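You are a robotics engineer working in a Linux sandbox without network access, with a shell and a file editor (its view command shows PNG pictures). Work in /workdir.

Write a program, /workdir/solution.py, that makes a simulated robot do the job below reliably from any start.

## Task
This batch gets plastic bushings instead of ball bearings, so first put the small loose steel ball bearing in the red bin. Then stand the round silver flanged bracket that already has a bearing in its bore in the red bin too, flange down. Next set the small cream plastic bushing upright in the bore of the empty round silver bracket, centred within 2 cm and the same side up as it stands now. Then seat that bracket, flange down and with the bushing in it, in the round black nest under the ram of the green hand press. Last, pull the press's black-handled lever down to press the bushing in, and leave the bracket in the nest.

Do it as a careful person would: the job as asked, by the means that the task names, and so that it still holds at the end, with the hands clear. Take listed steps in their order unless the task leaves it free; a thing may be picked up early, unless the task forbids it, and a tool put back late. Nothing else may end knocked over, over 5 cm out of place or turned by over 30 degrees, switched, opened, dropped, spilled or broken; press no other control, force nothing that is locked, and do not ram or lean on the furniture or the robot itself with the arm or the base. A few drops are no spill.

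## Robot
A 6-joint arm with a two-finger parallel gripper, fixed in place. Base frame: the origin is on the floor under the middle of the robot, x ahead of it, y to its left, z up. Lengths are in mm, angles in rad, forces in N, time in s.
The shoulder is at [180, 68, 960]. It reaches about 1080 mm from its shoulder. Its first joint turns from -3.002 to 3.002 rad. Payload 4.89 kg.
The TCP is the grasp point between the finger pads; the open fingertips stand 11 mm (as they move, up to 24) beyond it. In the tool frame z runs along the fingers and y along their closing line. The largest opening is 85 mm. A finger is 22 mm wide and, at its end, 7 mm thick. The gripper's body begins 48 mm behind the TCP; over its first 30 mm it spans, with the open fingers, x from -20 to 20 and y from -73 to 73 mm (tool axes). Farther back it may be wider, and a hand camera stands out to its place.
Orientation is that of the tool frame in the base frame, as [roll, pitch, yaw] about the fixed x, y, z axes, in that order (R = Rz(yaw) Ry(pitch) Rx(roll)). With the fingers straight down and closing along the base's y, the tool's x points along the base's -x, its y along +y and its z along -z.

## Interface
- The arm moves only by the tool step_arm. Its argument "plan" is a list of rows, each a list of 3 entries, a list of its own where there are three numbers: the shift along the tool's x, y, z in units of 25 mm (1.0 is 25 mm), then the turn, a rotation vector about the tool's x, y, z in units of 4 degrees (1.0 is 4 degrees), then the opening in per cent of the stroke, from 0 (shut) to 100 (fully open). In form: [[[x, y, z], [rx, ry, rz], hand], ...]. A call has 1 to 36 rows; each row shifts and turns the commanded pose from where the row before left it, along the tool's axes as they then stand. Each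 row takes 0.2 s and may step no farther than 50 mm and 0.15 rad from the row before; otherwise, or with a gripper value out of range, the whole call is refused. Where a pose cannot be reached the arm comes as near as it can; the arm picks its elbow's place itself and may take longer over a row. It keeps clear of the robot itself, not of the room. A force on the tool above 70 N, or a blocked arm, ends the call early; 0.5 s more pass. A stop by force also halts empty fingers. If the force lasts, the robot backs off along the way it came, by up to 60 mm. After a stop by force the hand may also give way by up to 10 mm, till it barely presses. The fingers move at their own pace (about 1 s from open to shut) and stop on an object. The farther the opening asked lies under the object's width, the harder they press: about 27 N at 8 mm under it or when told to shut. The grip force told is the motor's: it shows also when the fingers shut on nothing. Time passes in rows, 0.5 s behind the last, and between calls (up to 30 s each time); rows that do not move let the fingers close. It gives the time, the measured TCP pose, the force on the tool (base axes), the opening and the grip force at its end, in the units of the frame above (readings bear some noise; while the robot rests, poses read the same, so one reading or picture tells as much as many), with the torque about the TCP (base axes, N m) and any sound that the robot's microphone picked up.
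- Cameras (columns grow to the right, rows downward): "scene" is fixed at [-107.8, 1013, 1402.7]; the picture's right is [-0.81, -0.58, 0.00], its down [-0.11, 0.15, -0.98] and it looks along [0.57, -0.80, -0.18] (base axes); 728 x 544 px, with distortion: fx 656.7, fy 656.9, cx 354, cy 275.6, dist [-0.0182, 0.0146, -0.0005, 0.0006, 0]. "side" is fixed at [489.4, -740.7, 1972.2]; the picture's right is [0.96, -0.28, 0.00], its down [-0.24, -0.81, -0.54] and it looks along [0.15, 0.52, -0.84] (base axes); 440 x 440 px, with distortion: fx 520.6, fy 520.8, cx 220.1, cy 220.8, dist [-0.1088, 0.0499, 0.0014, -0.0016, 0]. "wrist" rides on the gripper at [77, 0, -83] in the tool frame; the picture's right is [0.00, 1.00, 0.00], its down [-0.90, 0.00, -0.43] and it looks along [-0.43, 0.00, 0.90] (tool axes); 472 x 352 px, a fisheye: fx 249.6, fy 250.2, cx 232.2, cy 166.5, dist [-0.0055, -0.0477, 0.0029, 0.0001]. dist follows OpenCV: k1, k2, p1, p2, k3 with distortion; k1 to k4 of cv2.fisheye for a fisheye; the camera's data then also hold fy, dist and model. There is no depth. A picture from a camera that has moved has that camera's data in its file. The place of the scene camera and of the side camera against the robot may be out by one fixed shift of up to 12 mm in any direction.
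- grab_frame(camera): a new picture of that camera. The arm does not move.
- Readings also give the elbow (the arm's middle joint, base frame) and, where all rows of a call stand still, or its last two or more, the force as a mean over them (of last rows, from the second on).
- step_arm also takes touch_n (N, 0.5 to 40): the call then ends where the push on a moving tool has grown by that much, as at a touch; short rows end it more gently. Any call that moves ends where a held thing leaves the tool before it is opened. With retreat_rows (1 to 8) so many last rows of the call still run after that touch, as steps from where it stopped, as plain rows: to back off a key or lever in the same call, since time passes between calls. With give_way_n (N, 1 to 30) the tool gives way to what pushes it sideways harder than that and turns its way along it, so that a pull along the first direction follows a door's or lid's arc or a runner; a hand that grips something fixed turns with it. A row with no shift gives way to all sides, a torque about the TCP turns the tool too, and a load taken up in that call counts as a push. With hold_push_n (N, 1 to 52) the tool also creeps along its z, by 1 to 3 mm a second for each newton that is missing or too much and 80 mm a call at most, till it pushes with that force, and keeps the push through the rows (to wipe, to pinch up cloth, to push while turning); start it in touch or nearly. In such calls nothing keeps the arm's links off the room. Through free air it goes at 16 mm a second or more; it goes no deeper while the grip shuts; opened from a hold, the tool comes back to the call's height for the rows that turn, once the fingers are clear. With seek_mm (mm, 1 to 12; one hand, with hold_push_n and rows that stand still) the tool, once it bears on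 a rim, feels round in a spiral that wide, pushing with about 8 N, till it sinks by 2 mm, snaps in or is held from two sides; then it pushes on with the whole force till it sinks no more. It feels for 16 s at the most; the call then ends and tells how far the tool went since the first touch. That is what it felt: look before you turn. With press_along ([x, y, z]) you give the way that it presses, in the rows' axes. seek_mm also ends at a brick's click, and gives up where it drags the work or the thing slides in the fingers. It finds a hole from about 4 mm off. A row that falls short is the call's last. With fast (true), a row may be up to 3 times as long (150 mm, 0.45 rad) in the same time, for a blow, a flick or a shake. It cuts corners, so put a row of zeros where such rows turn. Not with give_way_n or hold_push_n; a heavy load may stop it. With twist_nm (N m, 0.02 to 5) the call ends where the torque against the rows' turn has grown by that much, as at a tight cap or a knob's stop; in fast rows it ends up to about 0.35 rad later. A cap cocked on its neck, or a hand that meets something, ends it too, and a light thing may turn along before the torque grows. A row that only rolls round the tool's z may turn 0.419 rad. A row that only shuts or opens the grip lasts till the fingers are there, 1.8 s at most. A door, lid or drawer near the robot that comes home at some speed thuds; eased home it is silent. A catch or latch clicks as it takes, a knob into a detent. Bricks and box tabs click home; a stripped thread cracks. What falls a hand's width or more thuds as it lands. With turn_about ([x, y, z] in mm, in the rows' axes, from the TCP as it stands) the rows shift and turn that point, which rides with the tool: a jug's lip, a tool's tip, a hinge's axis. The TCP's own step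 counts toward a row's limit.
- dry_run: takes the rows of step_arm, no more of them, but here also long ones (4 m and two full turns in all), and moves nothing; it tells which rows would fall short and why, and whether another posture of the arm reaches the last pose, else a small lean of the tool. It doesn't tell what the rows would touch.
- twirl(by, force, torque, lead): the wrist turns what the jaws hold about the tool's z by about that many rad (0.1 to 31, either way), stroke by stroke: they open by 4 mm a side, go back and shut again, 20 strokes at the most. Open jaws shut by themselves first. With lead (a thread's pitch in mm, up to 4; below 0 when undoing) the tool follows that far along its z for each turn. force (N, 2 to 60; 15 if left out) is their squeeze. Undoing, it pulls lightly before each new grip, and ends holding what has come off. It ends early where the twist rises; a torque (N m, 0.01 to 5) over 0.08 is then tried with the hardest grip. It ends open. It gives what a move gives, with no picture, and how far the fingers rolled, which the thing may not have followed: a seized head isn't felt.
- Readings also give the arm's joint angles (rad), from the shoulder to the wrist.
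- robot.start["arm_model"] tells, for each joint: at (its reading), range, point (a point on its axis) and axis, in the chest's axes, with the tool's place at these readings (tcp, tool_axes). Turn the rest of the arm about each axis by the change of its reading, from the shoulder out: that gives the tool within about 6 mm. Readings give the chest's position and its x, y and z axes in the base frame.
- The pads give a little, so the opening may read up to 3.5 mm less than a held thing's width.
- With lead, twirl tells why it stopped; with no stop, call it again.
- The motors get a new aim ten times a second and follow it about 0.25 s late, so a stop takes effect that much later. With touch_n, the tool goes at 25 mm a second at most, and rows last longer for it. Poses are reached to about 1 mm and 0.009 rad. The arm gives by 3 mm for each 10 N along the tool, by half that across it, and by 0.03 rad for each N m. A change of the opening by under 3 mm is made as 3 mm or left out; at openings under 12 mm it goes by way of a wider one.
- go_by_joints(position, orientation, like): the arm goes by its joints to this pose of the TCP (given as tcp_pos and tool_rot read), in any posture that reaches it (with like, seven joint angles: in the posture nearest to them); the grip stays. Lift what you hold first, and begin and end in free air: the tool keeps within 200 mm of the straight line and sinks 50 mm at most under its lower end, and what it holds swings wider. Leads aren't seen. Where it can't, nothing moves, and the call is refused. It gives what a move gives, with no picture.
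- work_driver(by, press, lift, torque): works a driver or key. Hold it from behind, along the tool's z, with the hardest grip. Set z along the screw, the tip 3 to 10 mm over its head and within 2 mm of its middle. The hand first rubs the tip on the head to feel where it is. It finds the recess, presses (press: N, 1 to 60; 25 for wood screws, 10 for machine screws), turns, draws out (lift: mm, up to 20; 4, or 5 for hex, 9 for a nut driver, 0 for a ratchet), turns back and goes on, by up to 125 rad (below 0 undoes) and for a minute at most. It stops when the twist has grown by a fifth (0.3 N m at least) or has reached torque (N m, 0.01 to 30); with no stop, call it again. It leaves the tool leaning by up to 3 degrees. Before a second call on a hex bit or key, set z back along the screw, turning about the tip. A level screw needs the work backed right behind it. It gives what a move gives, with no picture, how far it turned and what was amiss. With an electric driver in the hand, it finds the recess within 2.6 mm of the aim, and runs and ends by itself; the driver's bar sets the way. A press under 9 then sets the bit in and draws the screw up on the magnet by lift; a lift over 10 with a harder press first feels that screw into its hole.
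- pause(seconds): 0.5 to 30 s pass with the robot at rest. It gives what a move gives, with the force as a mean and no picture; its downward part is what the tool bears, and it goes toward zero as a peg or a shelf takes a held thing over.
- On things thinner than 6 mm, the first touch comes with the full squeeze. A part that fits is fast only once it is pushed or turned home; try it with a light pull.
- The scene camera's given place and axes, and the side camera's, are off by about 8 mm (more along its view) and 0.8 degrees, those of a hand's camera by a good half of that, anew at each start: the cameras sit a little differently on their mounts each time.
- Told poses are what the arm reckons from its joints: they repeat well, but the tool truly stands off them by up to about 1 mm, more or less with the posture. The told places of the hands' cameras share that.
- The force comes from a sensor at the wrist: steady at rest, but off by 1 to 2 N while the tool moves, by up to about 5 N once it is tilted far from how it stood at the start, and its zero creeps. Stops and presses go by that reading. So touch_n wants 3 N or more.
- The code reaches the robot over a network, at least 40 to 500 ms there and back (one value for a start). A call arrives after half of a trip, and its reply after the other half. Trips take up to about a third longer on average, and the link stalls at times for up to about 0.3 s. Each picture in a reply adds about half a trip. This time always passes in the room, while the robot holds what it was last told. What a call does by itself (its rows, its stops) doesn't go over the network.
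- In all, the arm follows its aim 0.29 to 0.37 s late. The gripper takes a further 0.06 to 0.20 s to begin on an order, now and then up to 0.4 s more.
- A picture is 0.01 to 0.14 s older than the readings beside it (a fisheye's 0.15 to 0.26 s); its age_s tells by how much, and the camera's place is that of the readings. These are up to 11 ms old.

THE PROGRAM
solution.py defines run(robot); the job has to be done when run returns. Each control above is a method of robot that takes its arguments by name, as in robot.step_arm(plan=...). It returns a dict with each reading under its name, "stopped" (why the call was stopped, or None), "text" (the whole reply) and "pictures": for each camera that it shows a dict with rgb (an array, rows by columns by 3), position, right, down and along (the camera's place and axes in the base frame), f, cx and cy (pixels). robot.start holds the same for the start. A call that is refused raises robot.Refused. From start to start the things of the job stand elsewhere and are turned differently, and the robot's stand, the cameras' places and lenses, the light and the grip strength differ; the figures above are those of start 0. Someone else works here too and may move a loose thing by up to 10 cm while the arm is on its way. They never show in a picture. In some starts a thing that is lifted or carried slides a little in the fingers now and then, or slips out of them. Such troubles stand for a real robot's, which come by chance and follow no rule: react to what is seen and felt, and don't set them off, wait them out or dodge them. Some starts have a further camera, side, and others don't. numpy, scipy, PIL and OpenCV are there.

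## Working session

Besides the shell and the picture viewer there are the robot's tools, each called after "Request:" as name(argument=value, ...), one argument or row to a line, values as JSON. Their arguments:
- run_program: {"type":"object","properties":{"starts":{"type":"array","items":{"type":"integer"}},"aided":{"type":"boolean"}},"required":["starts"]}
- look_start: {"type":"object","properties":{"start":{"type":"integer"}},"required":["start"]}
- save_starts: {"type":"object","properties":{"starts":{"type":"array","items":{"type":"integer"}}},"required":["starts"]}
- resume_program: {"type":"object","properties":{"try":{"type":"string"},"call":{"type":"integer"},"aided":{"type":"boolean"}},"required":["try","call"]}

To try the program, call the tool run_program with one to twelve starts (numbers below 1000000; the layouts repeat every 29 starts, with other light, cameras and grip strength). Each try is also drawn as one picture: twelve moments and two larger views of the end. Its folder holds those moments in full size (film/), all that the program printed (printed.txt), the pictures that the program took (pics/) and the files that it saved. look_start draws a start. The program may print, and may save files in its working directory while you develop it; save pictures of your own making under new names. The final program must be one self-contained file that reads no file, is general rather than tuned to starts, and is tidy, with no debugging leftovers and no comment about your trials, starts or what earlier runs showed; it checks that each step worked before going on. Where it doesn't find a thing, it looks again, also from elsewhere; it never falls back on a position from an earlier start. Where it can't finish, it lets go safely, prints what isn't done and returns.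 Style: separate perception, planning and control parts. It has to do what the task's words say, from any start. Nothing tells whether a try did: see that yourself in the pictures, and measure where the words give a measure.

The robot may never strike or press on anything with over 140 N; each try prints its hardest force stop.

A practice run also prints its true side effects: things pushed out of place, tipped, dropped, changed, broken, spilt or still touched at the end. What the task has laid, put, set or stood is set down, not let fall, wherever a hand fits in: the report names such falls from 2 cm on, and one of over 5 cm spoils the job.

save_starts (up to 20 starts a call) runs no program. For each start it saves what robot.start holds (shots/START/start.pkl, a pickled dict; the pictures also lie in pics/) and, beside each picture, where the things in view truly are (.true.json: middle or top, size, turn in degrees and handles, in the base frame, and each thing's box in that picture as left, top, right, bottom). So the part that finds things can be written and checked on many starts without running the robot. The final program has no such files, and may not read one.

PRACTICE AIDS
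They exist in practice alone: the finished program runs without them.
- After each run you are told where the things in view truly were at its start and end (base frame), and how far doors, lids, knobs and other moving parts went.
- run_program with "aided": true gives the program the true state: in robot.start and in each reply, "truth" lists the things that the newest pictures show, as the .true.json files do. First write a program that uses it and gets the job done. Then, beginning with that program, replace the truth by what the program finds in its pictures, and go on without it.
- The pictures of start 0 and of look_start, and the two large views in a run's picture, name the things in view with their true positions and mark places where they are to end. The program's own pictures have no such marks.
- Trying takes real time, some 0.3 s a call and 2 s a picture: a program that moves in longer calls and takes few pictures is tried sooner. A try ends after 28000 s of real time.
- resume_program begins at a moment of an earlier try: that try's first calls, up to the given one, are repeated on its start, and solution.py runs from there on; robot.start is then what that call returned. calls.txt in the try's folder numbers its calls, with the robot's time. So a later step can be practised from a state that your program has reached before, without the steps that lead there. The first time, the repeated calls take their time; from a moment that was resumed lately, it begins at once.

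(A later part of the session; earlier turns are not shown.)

```bash
cd /workdir && cat src/b_perception.py
```

```text
# ======================================================================================
# Perception
# ======================================================================================

HAND_CAMERA = np.array([76.85, 0.0, -82.97])
HAND_CAMERA_AXES = np.array([[0.0, 1.0, 0.0], [-0.9027, 0.0, -0.4304], [-0.4304, 0.0, 0.9027]])
MOUNT_SCATTER = np.array([4.0, 4.0, 6.0, 0.35 * DEG, 0.35 * DEG, 0.35 * DEG])

# Stretches of the outline of one fully open finger as the hand camera sees it, in the tool's frame.
FINGER_OUTLINE = np.array([
    [[-9.7, 42.1, -24.0], [-9.7, 42.1, 4.0]],
    [[-6.0, 42.2, 9.5], [5.0, 42.1, 9.6]],
    [[7.4, 55.3, -3.9], [7.4, 55.4, -22.1]],
    [[12.2, 72.9, -44.6], [12.2, 71.1, -59.0]],
    [[11.3, 64.8, -35.4], [11.3, 68.2, -34.4]],
    [[16.8, 38.7, -56.7], [16.7, 32.9, -63.5]],
    [[9.8, 9.8, -48.7], [9.8, 16.1, -48.7]],
    [[9.7, 2.4, -50.1], [9.7, 7.9, -48.7]],
    [[12.4, 51.7, -29.0], [12.5, 54.5, -31.5]]])


@dataclass
class Shot:
    """A picture of the hand camera, with the tool's place and the opening when it was taken."""
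    picture: dict
    position: np.ndarray
    axes: np.ndarray
    opening: float


class Camera:
    """The hand's fisheye at one place. The mount is its shift and turn from where it is told to be."""

    def __init__(self, picture, position, axes, mount):
        self.focal = np.array([picture["f"], picture["fy"]])
        self.centre = np.array([picture["cx"], picture["cy"]])
        self.distortion = np.array(picture["dist"], float)
        self.position = position + mount[:3] @ axes
        self.axes = Rotation.from_rotvec(mount[3:]).as_matrix().T @ axes

    def bend(self, angles):
        return angles * np.polyval([*self.distortion[::-1], 1.0], angles ** 2)

    def project(self, points):
        local = (points - self.position) @ self.axes.T
        angles = np.arctan2(np.linalg.norm(local[..., :2], axis=-1), local[..., 2])
        radii = self.bend(np.minimum(angles, 1.3))
        return self.centre + self.focal * unit(local[..., :2]) * radii[..., None]

    def places(self, pixels, height):
        """Where the rays through pixels meet a level; far away for those that do not."""
        offsets = (pixels - self.centre) / self.focal
        table = np.linspace(0, 1.3, 400)
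        angles = np.interp(np.linalg.norm(offsets, axis=-1), self.bend(table), table)[..., None]
        rays = np.concatenate([unit(offsets) * np.sin(angles), np.cos(angles)], -1) @ self.axes
        return self.position + rays * (height - self.position[2]) / np.minimum(rays[..., 2:], -1e-3)


class View(Camera):
    """A picture of the hand camera, with the parts of it that show the room."""

    def __init__(self, shot, mount, held_spheres=()):
        picture = shot.picture
        axes = np.array([picture["right"], picture["down"], picture["along"]], float)
        super().__init__(picture, np.array(picture["position"], float), axes, mount)
        logs = np.log(cv2.GaussianBlur(picture["rgb"].astype(np.float32), (0, 0), 0.7) + 12)
        red, green, blue = np.moveaxis(logs, 2, 0)
        self.light, self.red = logs.mean(2), np.ascontiguousarray(red)
        self.redness = red - np.maximum(2 * green - blue, blue)
        self.greenness = green - (red + blue) / 2
        self.yellowness = np.minimum(red, green) - blue

        rows, columns = np.indices(self.light.shape)
        reach = np.linalg.norm((np.dstack([columns, rows]) - self.centre) / self.focal, axis=2)
        self.clear = (reach < 0.93).astype(np.uint8)
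        for *centre, radius in [*hand_spheres(shot.opening), *held_spheres]:
            self.blot(self.clear, shot.position + shot.axes @ centre, radius + 1)

    def blot(self, mask, centre, radius):
        """Take what a sphere covers out of a mask."""
        if (centre - self.position) @ self.axes[2] > radius + 4:
            size = self.focal[0] * radius / np.linalg.norm(centre - self.position)
            pixel = np.round(self.project(centre)).astype(int)
            cv2.circle(mask, tuple(pixel.tolist()), int(size + 1), 0, -1)

    def sample(self, image, points):
        """The image's values at a grid of points, and where the view of them is clear."""
        pixels = self.project(points).astype(np.float32)
        values = cv2.remap(image, pixels, None, cv2.INTER_CUBIC, borderMode=cv2.BORDER_REPLICATE)
        return values, cv2.remap(self.clear, pixels, None, cv2.INTER_NEAREST) > 0

    def edges(self, grid, step):
        """The light on a grid of points, its edges, and where the view of it is clear.

        An edge is a complex number of twice its bearing, near 1 in size if it is over the grain.
        """
        edges, power = 0.0, 0.0
        for image in (self.red, 1.5 * self.greenness, self.light):
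            values, clear = self.sample(image, grid)
            slope_y, slope_x = np.gradient(values, step)
            slopes = slope_x + 1j * slope_y
            slopes /= 2.5 * np.median(np.abs(slopes[clear])) + 0.003 if clear.any() else 1.0
            edges, power = edges + slopes ** 2, power + np.abs(slopes) ** 2
        size = np.sqrt(power) + 1e-6
        return values, clear * edges / (size * (size + 1.7)), clear


def level_grid(middle, half_size, step):
    """Points on a level square; rows run along y and columns along x."""
    steps = np.arange(-int(half_size / step), int(half_size / step) + 1) * step
    return middle + np.dstack([*np.meshgrid(steps, steps), np.zeros((len(steps),) * 2)])


def fit_edges(sights, guess, scatter, reaches):
    """Adjust a model till its edges lie on those in pictures.

    Each sight is an image and a function that gives, for the model's numbers, pixels on its
    edges and pixels a little to the brighter side of them. Returns the numbers and the share of
    the edges that were met.
    """
    numbers = guess
    for reach in reaches:
        found = []
        for image, edges_of in sights:
            pixels, beside = edges_of(numbers)
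            normals = unit(beside - pixels)
            steps = np.arange(-reach - 1, reach + 1.01, 0.25)
            lines = (pixels[:, None] + steps[:, None] * normals[:, None]).astype(np.float32)
            profiles = cv2.remap(image, lines, None, cv2.INTER_CUBIC, borderValue=np.nan)
            rises = np.nan_to_num(profiles[:, 4:] - profiles[:, :-4])
            weights = np.maximum(rises - 0.7 * rises.max(1, keepdims=True), 1e-9)
            offsets = (weights * steps[2:-2]).sum(1) / weights.sum(1)
            strength = np.clip(rises.max(1) / 0.04, 0, 1) * (np.abs(offsets) < reach)
            found.append((edges_of, pixels + offsets[:, None] * normals, normals, strength))

        def misses(numbers, found=found):
            return np.concatenate([((edges_of(numbers)[0] - targets) * normals).sum(1)
                                   for edges_of, targets, normals, _ in found])

        strengths = np.concatenate([strength for *_, strength in found])
        numbers = least_squares(
            lambda numbers: np.append(strengths * misses(numbers) / 0.3,
                                      (numbers - guess) / scatter),
            numbers, x_scale=scatter, loss="soft_l1").x
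    return numbers, np.mean(strengths * (np.abs(misses(numbers)) < 1.2))


def find_mount(shots):
    """How the hand camera truly sits, from the outline of the open fingers in its pictures."""
    mean = np.mean([shot.picture["rgb"] for shot in shots], axis=(0, 3)).astype(np.float32)
    told = np.mean([(shot.picture["position"] - shot.position) @ shot.axes for shot in shots], 0)
    image = cv2.GaussianBlur(np.log(mean + 25), (0, 0), 0.8)
    points = np.linspace(FINGER_OUTLINE[:, 0], FINGER_OUTLINE[:, 1], 6, axis=1).reshape(-1, 3)
    onward = 0.3 * np.repeat(unit(FINGER_OUTLINE[:, 1] - FINGER_OUTLINE[:, 0]), 6, axis=0)
    mirror = np.array([1, -1, 1])
    points, onward = np.vstack([points, points * mirror]), np.vstack([onward, -onward * mirror])

    def outline(mount, shifts=0.0):
        camera = Camera(shots[0].picture, told, HAND_CAMERA_AXES, mount)
        pixels = camera.project(points - shifts)
        along = unit(camera.project(points + onward - shifts) - pixels)
        return pixels, pixels + along[..., ::-1] * [1, -1]

    def contrast(shifts):
        sides = outline(np.zeros(6), (shifts @ HAND_CAMERA_AXES)[:, None])
        dark, bright = (cv2.remap(image, (side - (sides[1] - sides[0]) / 2).astype(np.float32), None,
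                                  cv2.INTER_LINEAR, borderMode=cv2.BORDER_REPLICATE) for side in sides)
        return np.clip(bright - dark, -0.06, 0.06).sum(1)

    across = np.arange(-14, 14.1, 0.7)
    shifts = np.array(list(product(across, across, np.arange(-21, 21.1, 1.5))))
    shift = shifts[np.argmax(np.concatenate([contrast(some) for some in np.array_split(shifts, 20)]))]
    return fit_edges([(image, outline)], np.append(shift, np.zeros(3)), MOUNT_SCATTER,
                     (4, 2.5, 1.5, 1.5))


def likeness(image, clear, pattern, extent):
    """The correlation of an image's clear parts with a pattern, for every place of the pattern."""
    def spread(values, weights):
        return cv2.filter2D(values * clear, -1, weights * extent, borderType=cv2.BORDER_CONSTANT)

    count = spread(1.0, 1.0) + 1e-6
    mean, mean_pattern = spread(image, 1.0) / count, spread(1.0, pattern) / count
    both = spread(image, pattern) / count - mean * mean_pattern
    scatter = spread(image ** 2, 1.0) / count - mean ** 2
    scatter_pattern = spread(1.0, pattern ** 2) / count - mean_pattern ** 2
    seen = np.minimum(count / (0.5 * extent.sum()), 1)
    return seen * both / np.sqrt((np.abs(scatter) + 0.001) * (np.abs(scatter_pattern) + 0.02))


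def find_press(view, middle, reach, step, yaws):
    """The press's green base with the dark nest on it, at the bench's edge over the green floor.

    Returns the press's frame and how well the picture bears it out, up to 1.
    """
    grid = level_grid(middle * [1, 1, 0] + PRESS_BASE_Z * UP, reach + 300, step)
    green, clear = view.sample(view.greenness, grid)
    paint = green + view.sample(view.yellowness, grid)[0]
    green, paint = (np.clip(image, -0.2, 0.6).astype(float) for image in (green, paint))
    within = np.linalg.norm((grid - middle)[..., :2], axis=2) <= reach
    best, best_score = None, -np.inf
    for yaw in yaws:
        u, v, _ = np.moveaxis(level_grid(np.zeros(3), 360, step) @ turn_z(yaw), 2, 0)
        base = (u > -84) & (np.abs(v) < 82) & (np.hypot(u, v) > NEST_RADIUS + 2)
        around_base = (u > -110) & (u < 100) & (np.abs(v) < 125)
        along_edge = (u > -230) & (u < -60) & (np.abs(v) < 300)
        scores = within * (likeness(paint, clear, 1.0 * base, 1.0 * around_base)
                           + likeness(green, clear, 1.0 * (u < -148), 1.0 * along_edge)) / 2
        if scores.max() > best_score:
            x, y, _ = grid[np.unravel_index(np.argmax(scores), scores.shape)]
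            best, best_score = Frame(x, y, yaw), scores.max()
    return best, best_score


def measure_press(views, press):
    """The press's frame, from the outline of the nest and the edge of the bench's front rail."""
    def nest_outline(view):
        outward = circle(48)
        facing = outward @ unit((view.position - press.origin) * [1, 1, 0])
        points = np.where(facing[:, None] > 0.2, (NEST_RADIUS - 1.3) * outward + PRESS_BASE_Z * UP,
                          NEST_RADIUS * outward + NEST_Z * UP)
        return lambda numbers: [view.project(Frame(*numbers[:3]).origin + points + aside * outward)
                                for aside in (0, 0.3)]

    def rail_edge(view):
        """The front rail's foot against the green floor, where it seems to lie at the bench's height."""
        depth = RAIL_FOOT[0]
        eye = press.to_local(view.position)
        depth += (eye[0] - depth) * (BENCH_Z - RAIL_FOOT[1]) / (eye[2] - RAIL_FOOT[1])
        points = np.array([(depth, v, BENCH_Z) for v in np.linspace(-300, 650, 61)])
        return lambda numbers: [
            view.project(Frame(*numbers[:3]).to_base(points + [numbers[3] - aside, 0, 0]))
            for aside in (0, 0.3)]

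    sights = [(views[0].greenness, rail_edge(views[0]))]
    sights += [(view.greenness, nest_outline(view)) for view in views]
    numbers, met = fit_edges(sights, np.array([press.x, press.y, press.yaw, 0.0]),
                             np.array([10, 10, 3 * DEG, 6]), (12, 7, 4, 2.5, 1.5))
    return Frame(*numbers[:3]), met


class BinOutline:
    """The outline of the red patch over the bench in one picture, as rays that graze the bin."""

    HEIGHTS = [*np.linspace(BENCH_Z, BIN_RIM_Z - 6, 5), BIN_RIM_Z - 5, BIN_RIM_Z]
    HALF_SIZES = np.array([BIN_BODY] * 5 + [BIN_OUTER] * 2)[:, None]

    def __init__(self, view, scene, tolerance):
        self.hits, self.tolerance = None, tolerance
        places = view.places(np.dstack(np.indices(view.light.shape)[::-1]), BENCH_Z + 40)
        steep = unit(view.position - places)[..., 2] > 0.4
        clear = view.clear.copy()
        for kind, foot in scene.parts.items():      # shiny parts beside the bin mirror its red
            if not in_bin(scene, foot):
                view.blot(clear, foot + kind.height / 2 * UP, kind.radius + 4)
        region = over_bench(scene.press, places, (0, 130)) & steep & (clear > 0)
        red = region & (view.redness > 0.45)
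        if red.sum() < 600 or view.position[2] < BIN_RIM_Z + 40:
            return
        mask = region & (view.redness > 0.45 * np.median(view.redness[red]))
        mask = cv2.morphologyEx(mask.astype(np.uint8), cv2.MORPH_OPEN, np.ones((3, 3)))
        lines = cv2.findContours(mask, cv2.RETR_EXTERNAL, cv2.CHAIN_APPROX_NONE)[0]
        largest = max(map(cv2.contourArea, lines), default=0)
        pixels = [line[:, 0] for line in lines if cv2.contourArea(line) > max(largest / 8, 300)]
        pixels = np.vstack([np.zeros((0, 2), int), *pixels])
        inner = cv2.erode(region.astype(np.uint8), np.ones((7, 7)), borderValue=0)
        pixels = pixels[inner[pixels[:, 1], pixels[:, 0]] > 0]
        if len(pixels) >= 80:
            pixels = pixels[::1 + len(pixels) // 200]
            self.hits = np.array([view.places(pixels, height) for height in self.HEIGHTS])
            self.middle = np.median(places[red], axis=0)

    def misses(self, frame):
        """How far each ray passes outside the bin, were it to stand there."""
        beyond = np.abs(frame.to_local(self.hits)[..., :2]) - self.HALF_SIZES
        return (np.linalg.norm(np.maximum(beyond, 0), axis=2) + np.minimum(beyond.max(2), 0)).min(0)

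    def contradicts(self, frame):
        return self.hits is not None and np.mean(self.misses(frame) > 7) > self.tolerance

    def confirms(self, frame):
        return (self.hits is not None and not self.contradicts(frame)
                and np.mean(np.abs(self.misses(frame)) < 5) > 0.5)

    def fit(self, known=None):
        """The bin's frame, if three of its sides show; it takes all four to better a known one."""
< truncated lines 287-320 >
...where it is clear."""
        if height not in self.layers:
            self.layers[height] = self.view.edges(self.grid + height * UP, self.step)
        return self.layers[height]

    def ring(self, radius, width, side=0):
        """Weights on a ring, on its near (1) or far (-1) side or all round, and their bearings."""
        offsets = level_grid(np.zeros(3), radius + 3 * width + self.step, self.step)
        angles = np.arctan2(offsets[..., 1], offsets[..., 0])
        weights = np.exp(-0.5 * ((np.linalg.norm(offsets, axis=2) - radius) / width) ** 2)
        weights *= np.clip(1 + 3 * side * np.cos(angles - self.toward), 0, 2)
        return weights / weights.sum(), angles

    @staticmethod
    def spread(image, weights):
        return cv2.filter2D(image.astype(np.float32), -1, weights.astype(np.float32))

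    def edge(self, radius, height, side=0):
        """Near 1 where a circular edge lies around the place, near 0 elsewhere."""
        _, edges, clear = self.layer(height)
        weights, angles = self.ring(radius, max(0.5, 0.7 * self.step), side)
        fit = (self.spread(edges.real, weights * np.cos(2 * angles))
               + self.spread(edges.imag, weights * np.sin(2 * angles)))
        return fit / np.maximum(self.spread(clear, weights), 0.6)

    def tone(self, radius, height, width=1.5):
        """The mean light on a ring around the place."""
        light, _, clear = self.layer(height)
        weights, _ = self.ring(radius, width)
        return (self.spread((light - light.mean()) * clear, weights)
                / np.maximum(self.spread(clear, weights), 0.02) + light.mean())

    def peak(self, scores, at):
        """The place of a peak, finer than the grid."""
        near = tuple(slice(index - 2, index + 3) for index in at)
        weights = np.maximum(scores[near] - 0.9 * scores[at], 0)
        return np.tensordot(weights, self.grid[near], 2) / weights.sum()


def find_tape(view, press):
    """The stack of cream tape rolls to the right of the press, if it shows."""
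    marks = RoundMarks(view, press.to_base([40, -240, BENCH_Z]), 170)
    top = TAPE_TOP_Z - BENCH_Z
    scores = (marks.edge(TAPE_HOLE, top) + marks.edge(TAPE_RADIUS, top, -1)
              + marks.edge(TAPE_RADIUS, 0, 1)) / 3
    scores *= press.to_local(marks.grid)[..., 1] < -120
    x, y, _ = marks.grid[np.unravel_index(np.argmax(scores), scores.shape)]
    return Frame(x, y, 0.0) if scores.max() > 0.3 else None


@dataclass
class Sighting:
    """A part in a picture, and how much it looks like each kind of its size."""
    foot: np.ndarray
    score: float
    evidence: dict

    def kind(self, expected=()):
        return max(self.evidence, key=lambda kind: self.evidence[kind] + 1.3 * (kind in expected))


def find_parts(view, middle, reach, least=0.25):
    """The parts that stand upright near a place and at its height, the surest first."""
    marks = RoundMarks(view, middle, reach)
    edge, tone = marks.edge, marks.tone
    flange = (2 * edge(24, 4) + edge(23.7, 0, 1)) / 3
    bore = (2 * edge(11, BOSS_HEIGHT) + edge(14.3, BOSS_HEIGHT)) / 3
    inner_race = (edge(3.6, LOADED.height) + edge(6.2, LOADED.height)) / 2
    outer_race = (edge(8.6, LOADED.height) + edge(10.7, LOADED.height, -1)) / 2
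    bracket = 0.6 * flange + 0.4 * np.maximum(bore, (inner_race + outer_race) / 2)
    bracket *= flange > least
    core = tone(0, LOADED.height, 1.2)
    dark_core = np.minimum(tone(19, 4) - core, 1.3)
    bright_race = np.minimum(tone(4.8, LOADED.height, 0.6) - tone(7.4, LOADED.height, 0.6), 0.4)
    loaded = 2.7 * dark_core + 2 * bright_race - 3 * edge(11, BOSS_HEIGHT) - 0.15
    fitted = 4 * (core - tone(9.7, LOADED.height, 0.6) - 0.29)

    dark_seal = (tone(4.7, 8, 0.6) + tone(9.7, 8, 0.6)) / 2 - tone(7.4, 8, 0.6)
    paleness = tone(8, 3, 0.8) - tone(13, 3, 0.8)
    bearing = (sum(edge(radius, 8) for radius in (3.3, 6.2, 8.6, 10.8)) + edge(10.5, 0, 1)) / 5
    bearing *= np.clip(0.45 + 3 * dark_seal + 1.5 * np.maximum(-paleness, 0), 0, 1)
    bushing = (edge(10, 0, 1) + edge(10.6, 4, 1) + edge(10.5, 2) + edge(7, 16, -1)) / 4
    bushing *= np.clip(4 * paleness - 0.45 - 5 * np.maximum(dark_seal, 0), 0, 1)

    def evidence_at(at):
        if bracket[at] < scores[at]:
            return {BEARING: 4 * bearing[at], BUSHING: 4 * bushing[at]}
        return {EMPTY: 0.0, LOADED: loaded[at], FITTED: fitted[at]}

    # What lies in a bracket's bore looks like a loose part, so plain brackets go first.
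    plain = bracket > 0.38
    scores = np.where(plain, bracket, np.max([bracket, bearing, bushing], axis=0))
    ranks = scores + plain
    peaks = (scores > least) & (ranks == cv2.dilate(ranks, np.ones((5, 5))))
    peaks &= np.linalg.norm(marks.grid - middle, axis=2) <= reach
    found = []
    for at in sorted(zip(*np.nonzero(peaks)), key=lambda at: -ranks[at]):
        foot = marks.peak(bracket if plain[at] else scores, at)
        new = Sighting(foot, float(scores[at]), evidence_at(at))
        if all(np.linalg.norm(foot - other.foot) > 0.8 * (other.kind().radius + new.kind().radius)
               for other in found):
            found.append(new)
    return found


@dataclass
class Lie:
    """How a part has come to rest on a level: the middle of its foot, and the way its top points."""
    foot: np.ndarray
    axis: np.ndarray
    level: float
    score: float

    @property
    def lean(self):
        return np.arccos(min(self.axis[2], 1.0))

    @property
    def place(self):
        """The spot on the level under its middle."""
        return np.append((self.foot + 8 * self.axis)[:2], self.level)


class RestingPoses:
    """The ways in which a part can come to rest, to be compared with pictures."""

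    def __init__(self, kind):
        flanged = kind.discs[:2] == BRACKET
        leans = (15, 28, 42, 56, 100, 112, 125, 140, 160) if flanged else (45, 90)
        self.least_score, self.sure_score = (0.56, 0.72) if flanged else (0.68, 0.88)
        turns = [(0, 0), (0, 180)] + [
            (bearing, lean) for lean in leans for bearing in
            np.linspace(0, 360, int(24.5 * np.sin(lean * DEG) ** 0.7), endpoint=False)]
        axes = Rotation.from_euler("ZY", turns, degrees=True).as_matrix()
        rims = np.array([[circle(32) * radius + height * UP for height in ends]
                         for radius, *ends in kind.discs])
        rims = np.einsum("aij,depj->adepi", axes, rims)
        self.axes, self.feet = axes[:, :, 2], -rims[..., 2].min((1, 2, 3))[:, None] * UP
        self.rims = rims + self.feet[:, None, None, None]
        self.step, self.level = max(kind.radius / 24, 0.6), 0.6 * kind.radius
        self.half = int(1.9 * kind.radius / self.step)

    def drawing(self, rims, axis, eye):
        """The patch that a part covers on the level through its middle, and its edges there."""
        flat = eye + (rims - eye) * (self.level - eye[2]) / (rims[..., 2:] - eye[2])
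        pixels = np.round((flat[..., :2] / self.step + self.half) * 16).astype(np.int32)
        facing = int(axis @ (eye - rims[0].mean((0, 1))) > 0)
        faces, edges = np.zeros((2 * self.half + 1,) * 2, np.float32), 0.0
        for ends in pixels[::2 * facing - 1]:
            cv2.fillConvexPoly(faces, cv2.convexHull(ends.reshape(-1, 2)), 1.0, shift=4)
            cv2.fillConvexPoly(faces, cv2.convexHull(ends[facing]), 2.0, shift=4)
        patch, faces = (cv2.GaussianBlur(image, (0, 0), 0.8) for image in (np.sign(faces), faces))
        for image, weight in ((patch, 0.7), (faces, 0.3)):
            slope_y, slope_x = np.gradient(image)
            slopes = slope_x + 1j * slope_y
            edges += weight * slopes ** 2 / np.maximum(np.abs(slopes), np.abs(slopes) ** 2 / 0.35 + 1e-6)
        girth = self.half * np.pi
        return patch, edges / (np.abs(edges).sum() / girth + 1e-6) ** 0.75 / girth

    def scores(self, view, middle, reach):
        """Places near a given one, and for each pose how well the picture shows it there."""
        def planes(edges):
            return np.dstack([edges.real, edges.imag]).astype(np.float32)

        grid = level_grid(middle + self.level * UP, reach + self.half * self.step, self.step)
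        light, edges, clear = view.edges(grid, self.step)
        pallor = light - 4 * np.maximum(view.sample(view.greenness, grid)[0], -0.1)
        edges, scores = planes(edges), []
        for rims, axis in zip(self.rims, self.axes):
            patch, outline = self.drawing(rims, axis, view.position - middle)
            scores.append(cv2.matchTemplate(edges, planes(outline), cv2.TM_CCORR)
                          + 0.5 * cv2.matchTemplate(pallor, patch, cv2.TM_CCOEFF_NORMED))
        inner = np.s_[self.half:-self.half, self.half:-self.half]
        return grid[inner] - self.level * UP, np.array(scores) * clear[inner]

    def best(self, views, middle, reach, blocks):
        """The pose near a place, and clear of other things, that most looks like all the views."""
        grids, scores = zip(*(self.scores(view, middle, reach) for view in views))
        scores = np.mean(scores, axis=0)
        scores[0] += 0.03      # upright is the likeliest
        tops = grids[0].reshape(-1, 1, 3) + self.level * UP
        scores *= distance_to_blocks(tops, np.zeros(1), blocks).reshape(scores.shape[1:]) > -1
        pose, *at = np.unravel_index(np.argmax(scores), scores.shape)
        return Lie(grids[0][tuple(at)] + self.feet[pose], self.axes[pose], middle[2], scores.max())


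class Eyes:
    """Keeps the scene up to date from the pictures of the hand camera."""

    LEAD_SCORE = 0.27      # worth a closer look, or enough for a part that is expected there
    SURE_SCORE = 0.40      # enough to name a part that is not expected there

    def __init__(self, scene):
        self.scene, self.mount = scene, np.zeros(6)
        self.open_shots, self.press_shots = [], []
        self.bin_seen_from, self.bin_in_sight = np.inf, False
        self.stray_red = None      # a red patch that the known place of the bin does not explain
        self.false_alarms, self.scores = 0, {}

    def keep(self, shot):
        """Pictures that show the fingers fully open tell how the camera sits."""
        if shot.opening > STROKE - 1.5:
            self.open_shots.append(shot)
        return shot

    def view(self, shot, held_spheres=()):
        return View(shot, self.mount, held_spheres)

    def measure_station(self):
        """Measure the camera's mount, and with it the press and the tape beside it."""
        mount, met = find_mount(self.open_shots)
        if met < 0.5:
            raise Trouble("the fingers do not show well in the hand camera")
        self.mount = mount
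        views = [View(shot, mount) for shot in self.press_shots]
        press, met = measure_press(views, self.scene.press)
        if met < 0.45:
            raise Trouble("the nest does not show well")
        self.scene.press = press
        self.scene.tape = next(filter(None, (find_tape(view, press) for view in views[::-1])), None)

    def watch_bin(self, view):
        """Follow the bin, and take the parts in it along when it has been moved."""
        scene, known = self.scene, self.scene.bin
        outline = BinOutline(view, scene, min(0.1 + 0.15 * self.false_alarms, 0.45))
        doubted, confirmed = self.stray_red is not None, bool(known and outline.confirms(known))
        frame = outline.fit(known if confirmed and not doubted else None)
        self.bin_in_sight = confirmed or bool(frame)
        if not frame:
            if outline.hits is not None and (not known or outline.contradicts(known)):
                self.stray_red = outline.middle
            return
        self.stray_red, self.false_alarms = None, self.false_alarms + (doubted and confirmed)
        distance = np.linalg.norm(view.position - frame.origin - BIN_RIM_Z * UP)
        if confirmed and not doubted and distance > self.bin_seen_from:
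            return
        if known:
            frame.yaw = known.yaw + wrap(2 * (frame.yaw - known.yaw)) / 2
            for kind, foot in scene.parts.items():
                if in_bin(scene, foot):
                    scene.parts[kind] = frame.to_base(known.to_local(foot))
        scene.bin, self.bin_seen_from = frame, distance

    def sightings(self, view, place, reach):
        """The parts in plain sight near a place, whatever they stand on, the surest first."""
        scene, found = self.scene, []
        blocks = obstacles(scene, without=scene.parts)
        for level in np.unique(resting_height(scene, level_grid(place, reach, reach / 8))):
            middle = place * [1, 1, 0] + level * UP
            for sighting in find_parts(view, middle, reach, self.LEAD_SCORE):
                sight = np.linspace(sighting.foot + 5 * UP, view.position, 40)[None]
                if (abs(resting_height(scene, sighting.foot) - level) < 1
                        and over_bench(scene.press, sighting.foot, (4, 20))
                        and distance_to_blocks(sight, np.zeros(1), blocks)[0] > 0):
                    found.append(sighting)
        return sorted(found, key=lambda sighting: -sighting.score)

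    def identify(self, view, place, expected=()):
        """Note the part that stands in the middle of a close view."""
        parts = self.scene.parts
        for sighting in self.sightings(view, place, 20)[:1]:
            kind = sighting.kind(expected)
            least = self.scores[kind] if kind in parts else self.SURE_SCORE
            if kind in expected or sighting.score > least:
                parts[kind], self.scores[kind] = sighting.foot, sighting.score

    def measure(self, view, kind):
        """The place of a part that should stand about where it was last seen."""
        for sighting in self.sightings(view, self.scene.parts[kind], 12):
            if kind in sighting.evidence:
                return sighting.foot
        raise Trouble(f"the {kind.label} is not where it was")

    def lie(self, views, kind, place, reach):
        """How a part lies near a place, judged square by square from the middle out, or None."""
        scene, poses, best = self.scene, RestingPoses(kind), None
        blocks = obstacles(scene, without=(kind.fallen,))
        squares = level_grid(place * [1, 1, 0], reach, 48).reshape(-1, 3)
        for square in sorted(squares, key=lambda square: np.linalg.norm((square - place)[:2])):
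            for level in np.unique(resting_height(scene, level_grid(square, 24, 12))):
                lie = poses.best(views, square + level * UP, 25, blocks)
                if kind is LOADED and level == BIN_FLOOR_Z:      # it mirrors the red around it
                    lie.score += 0.17
                if (lie.score > (best.score if best else poses.least_score)
                        and resting_height(scene, lie.place) >= level
                        and over_bench(scene.press, lie.place, (4, 20))):
                    best = lie
            if best and best.score > poses.sure_score:
                break
        return best
```

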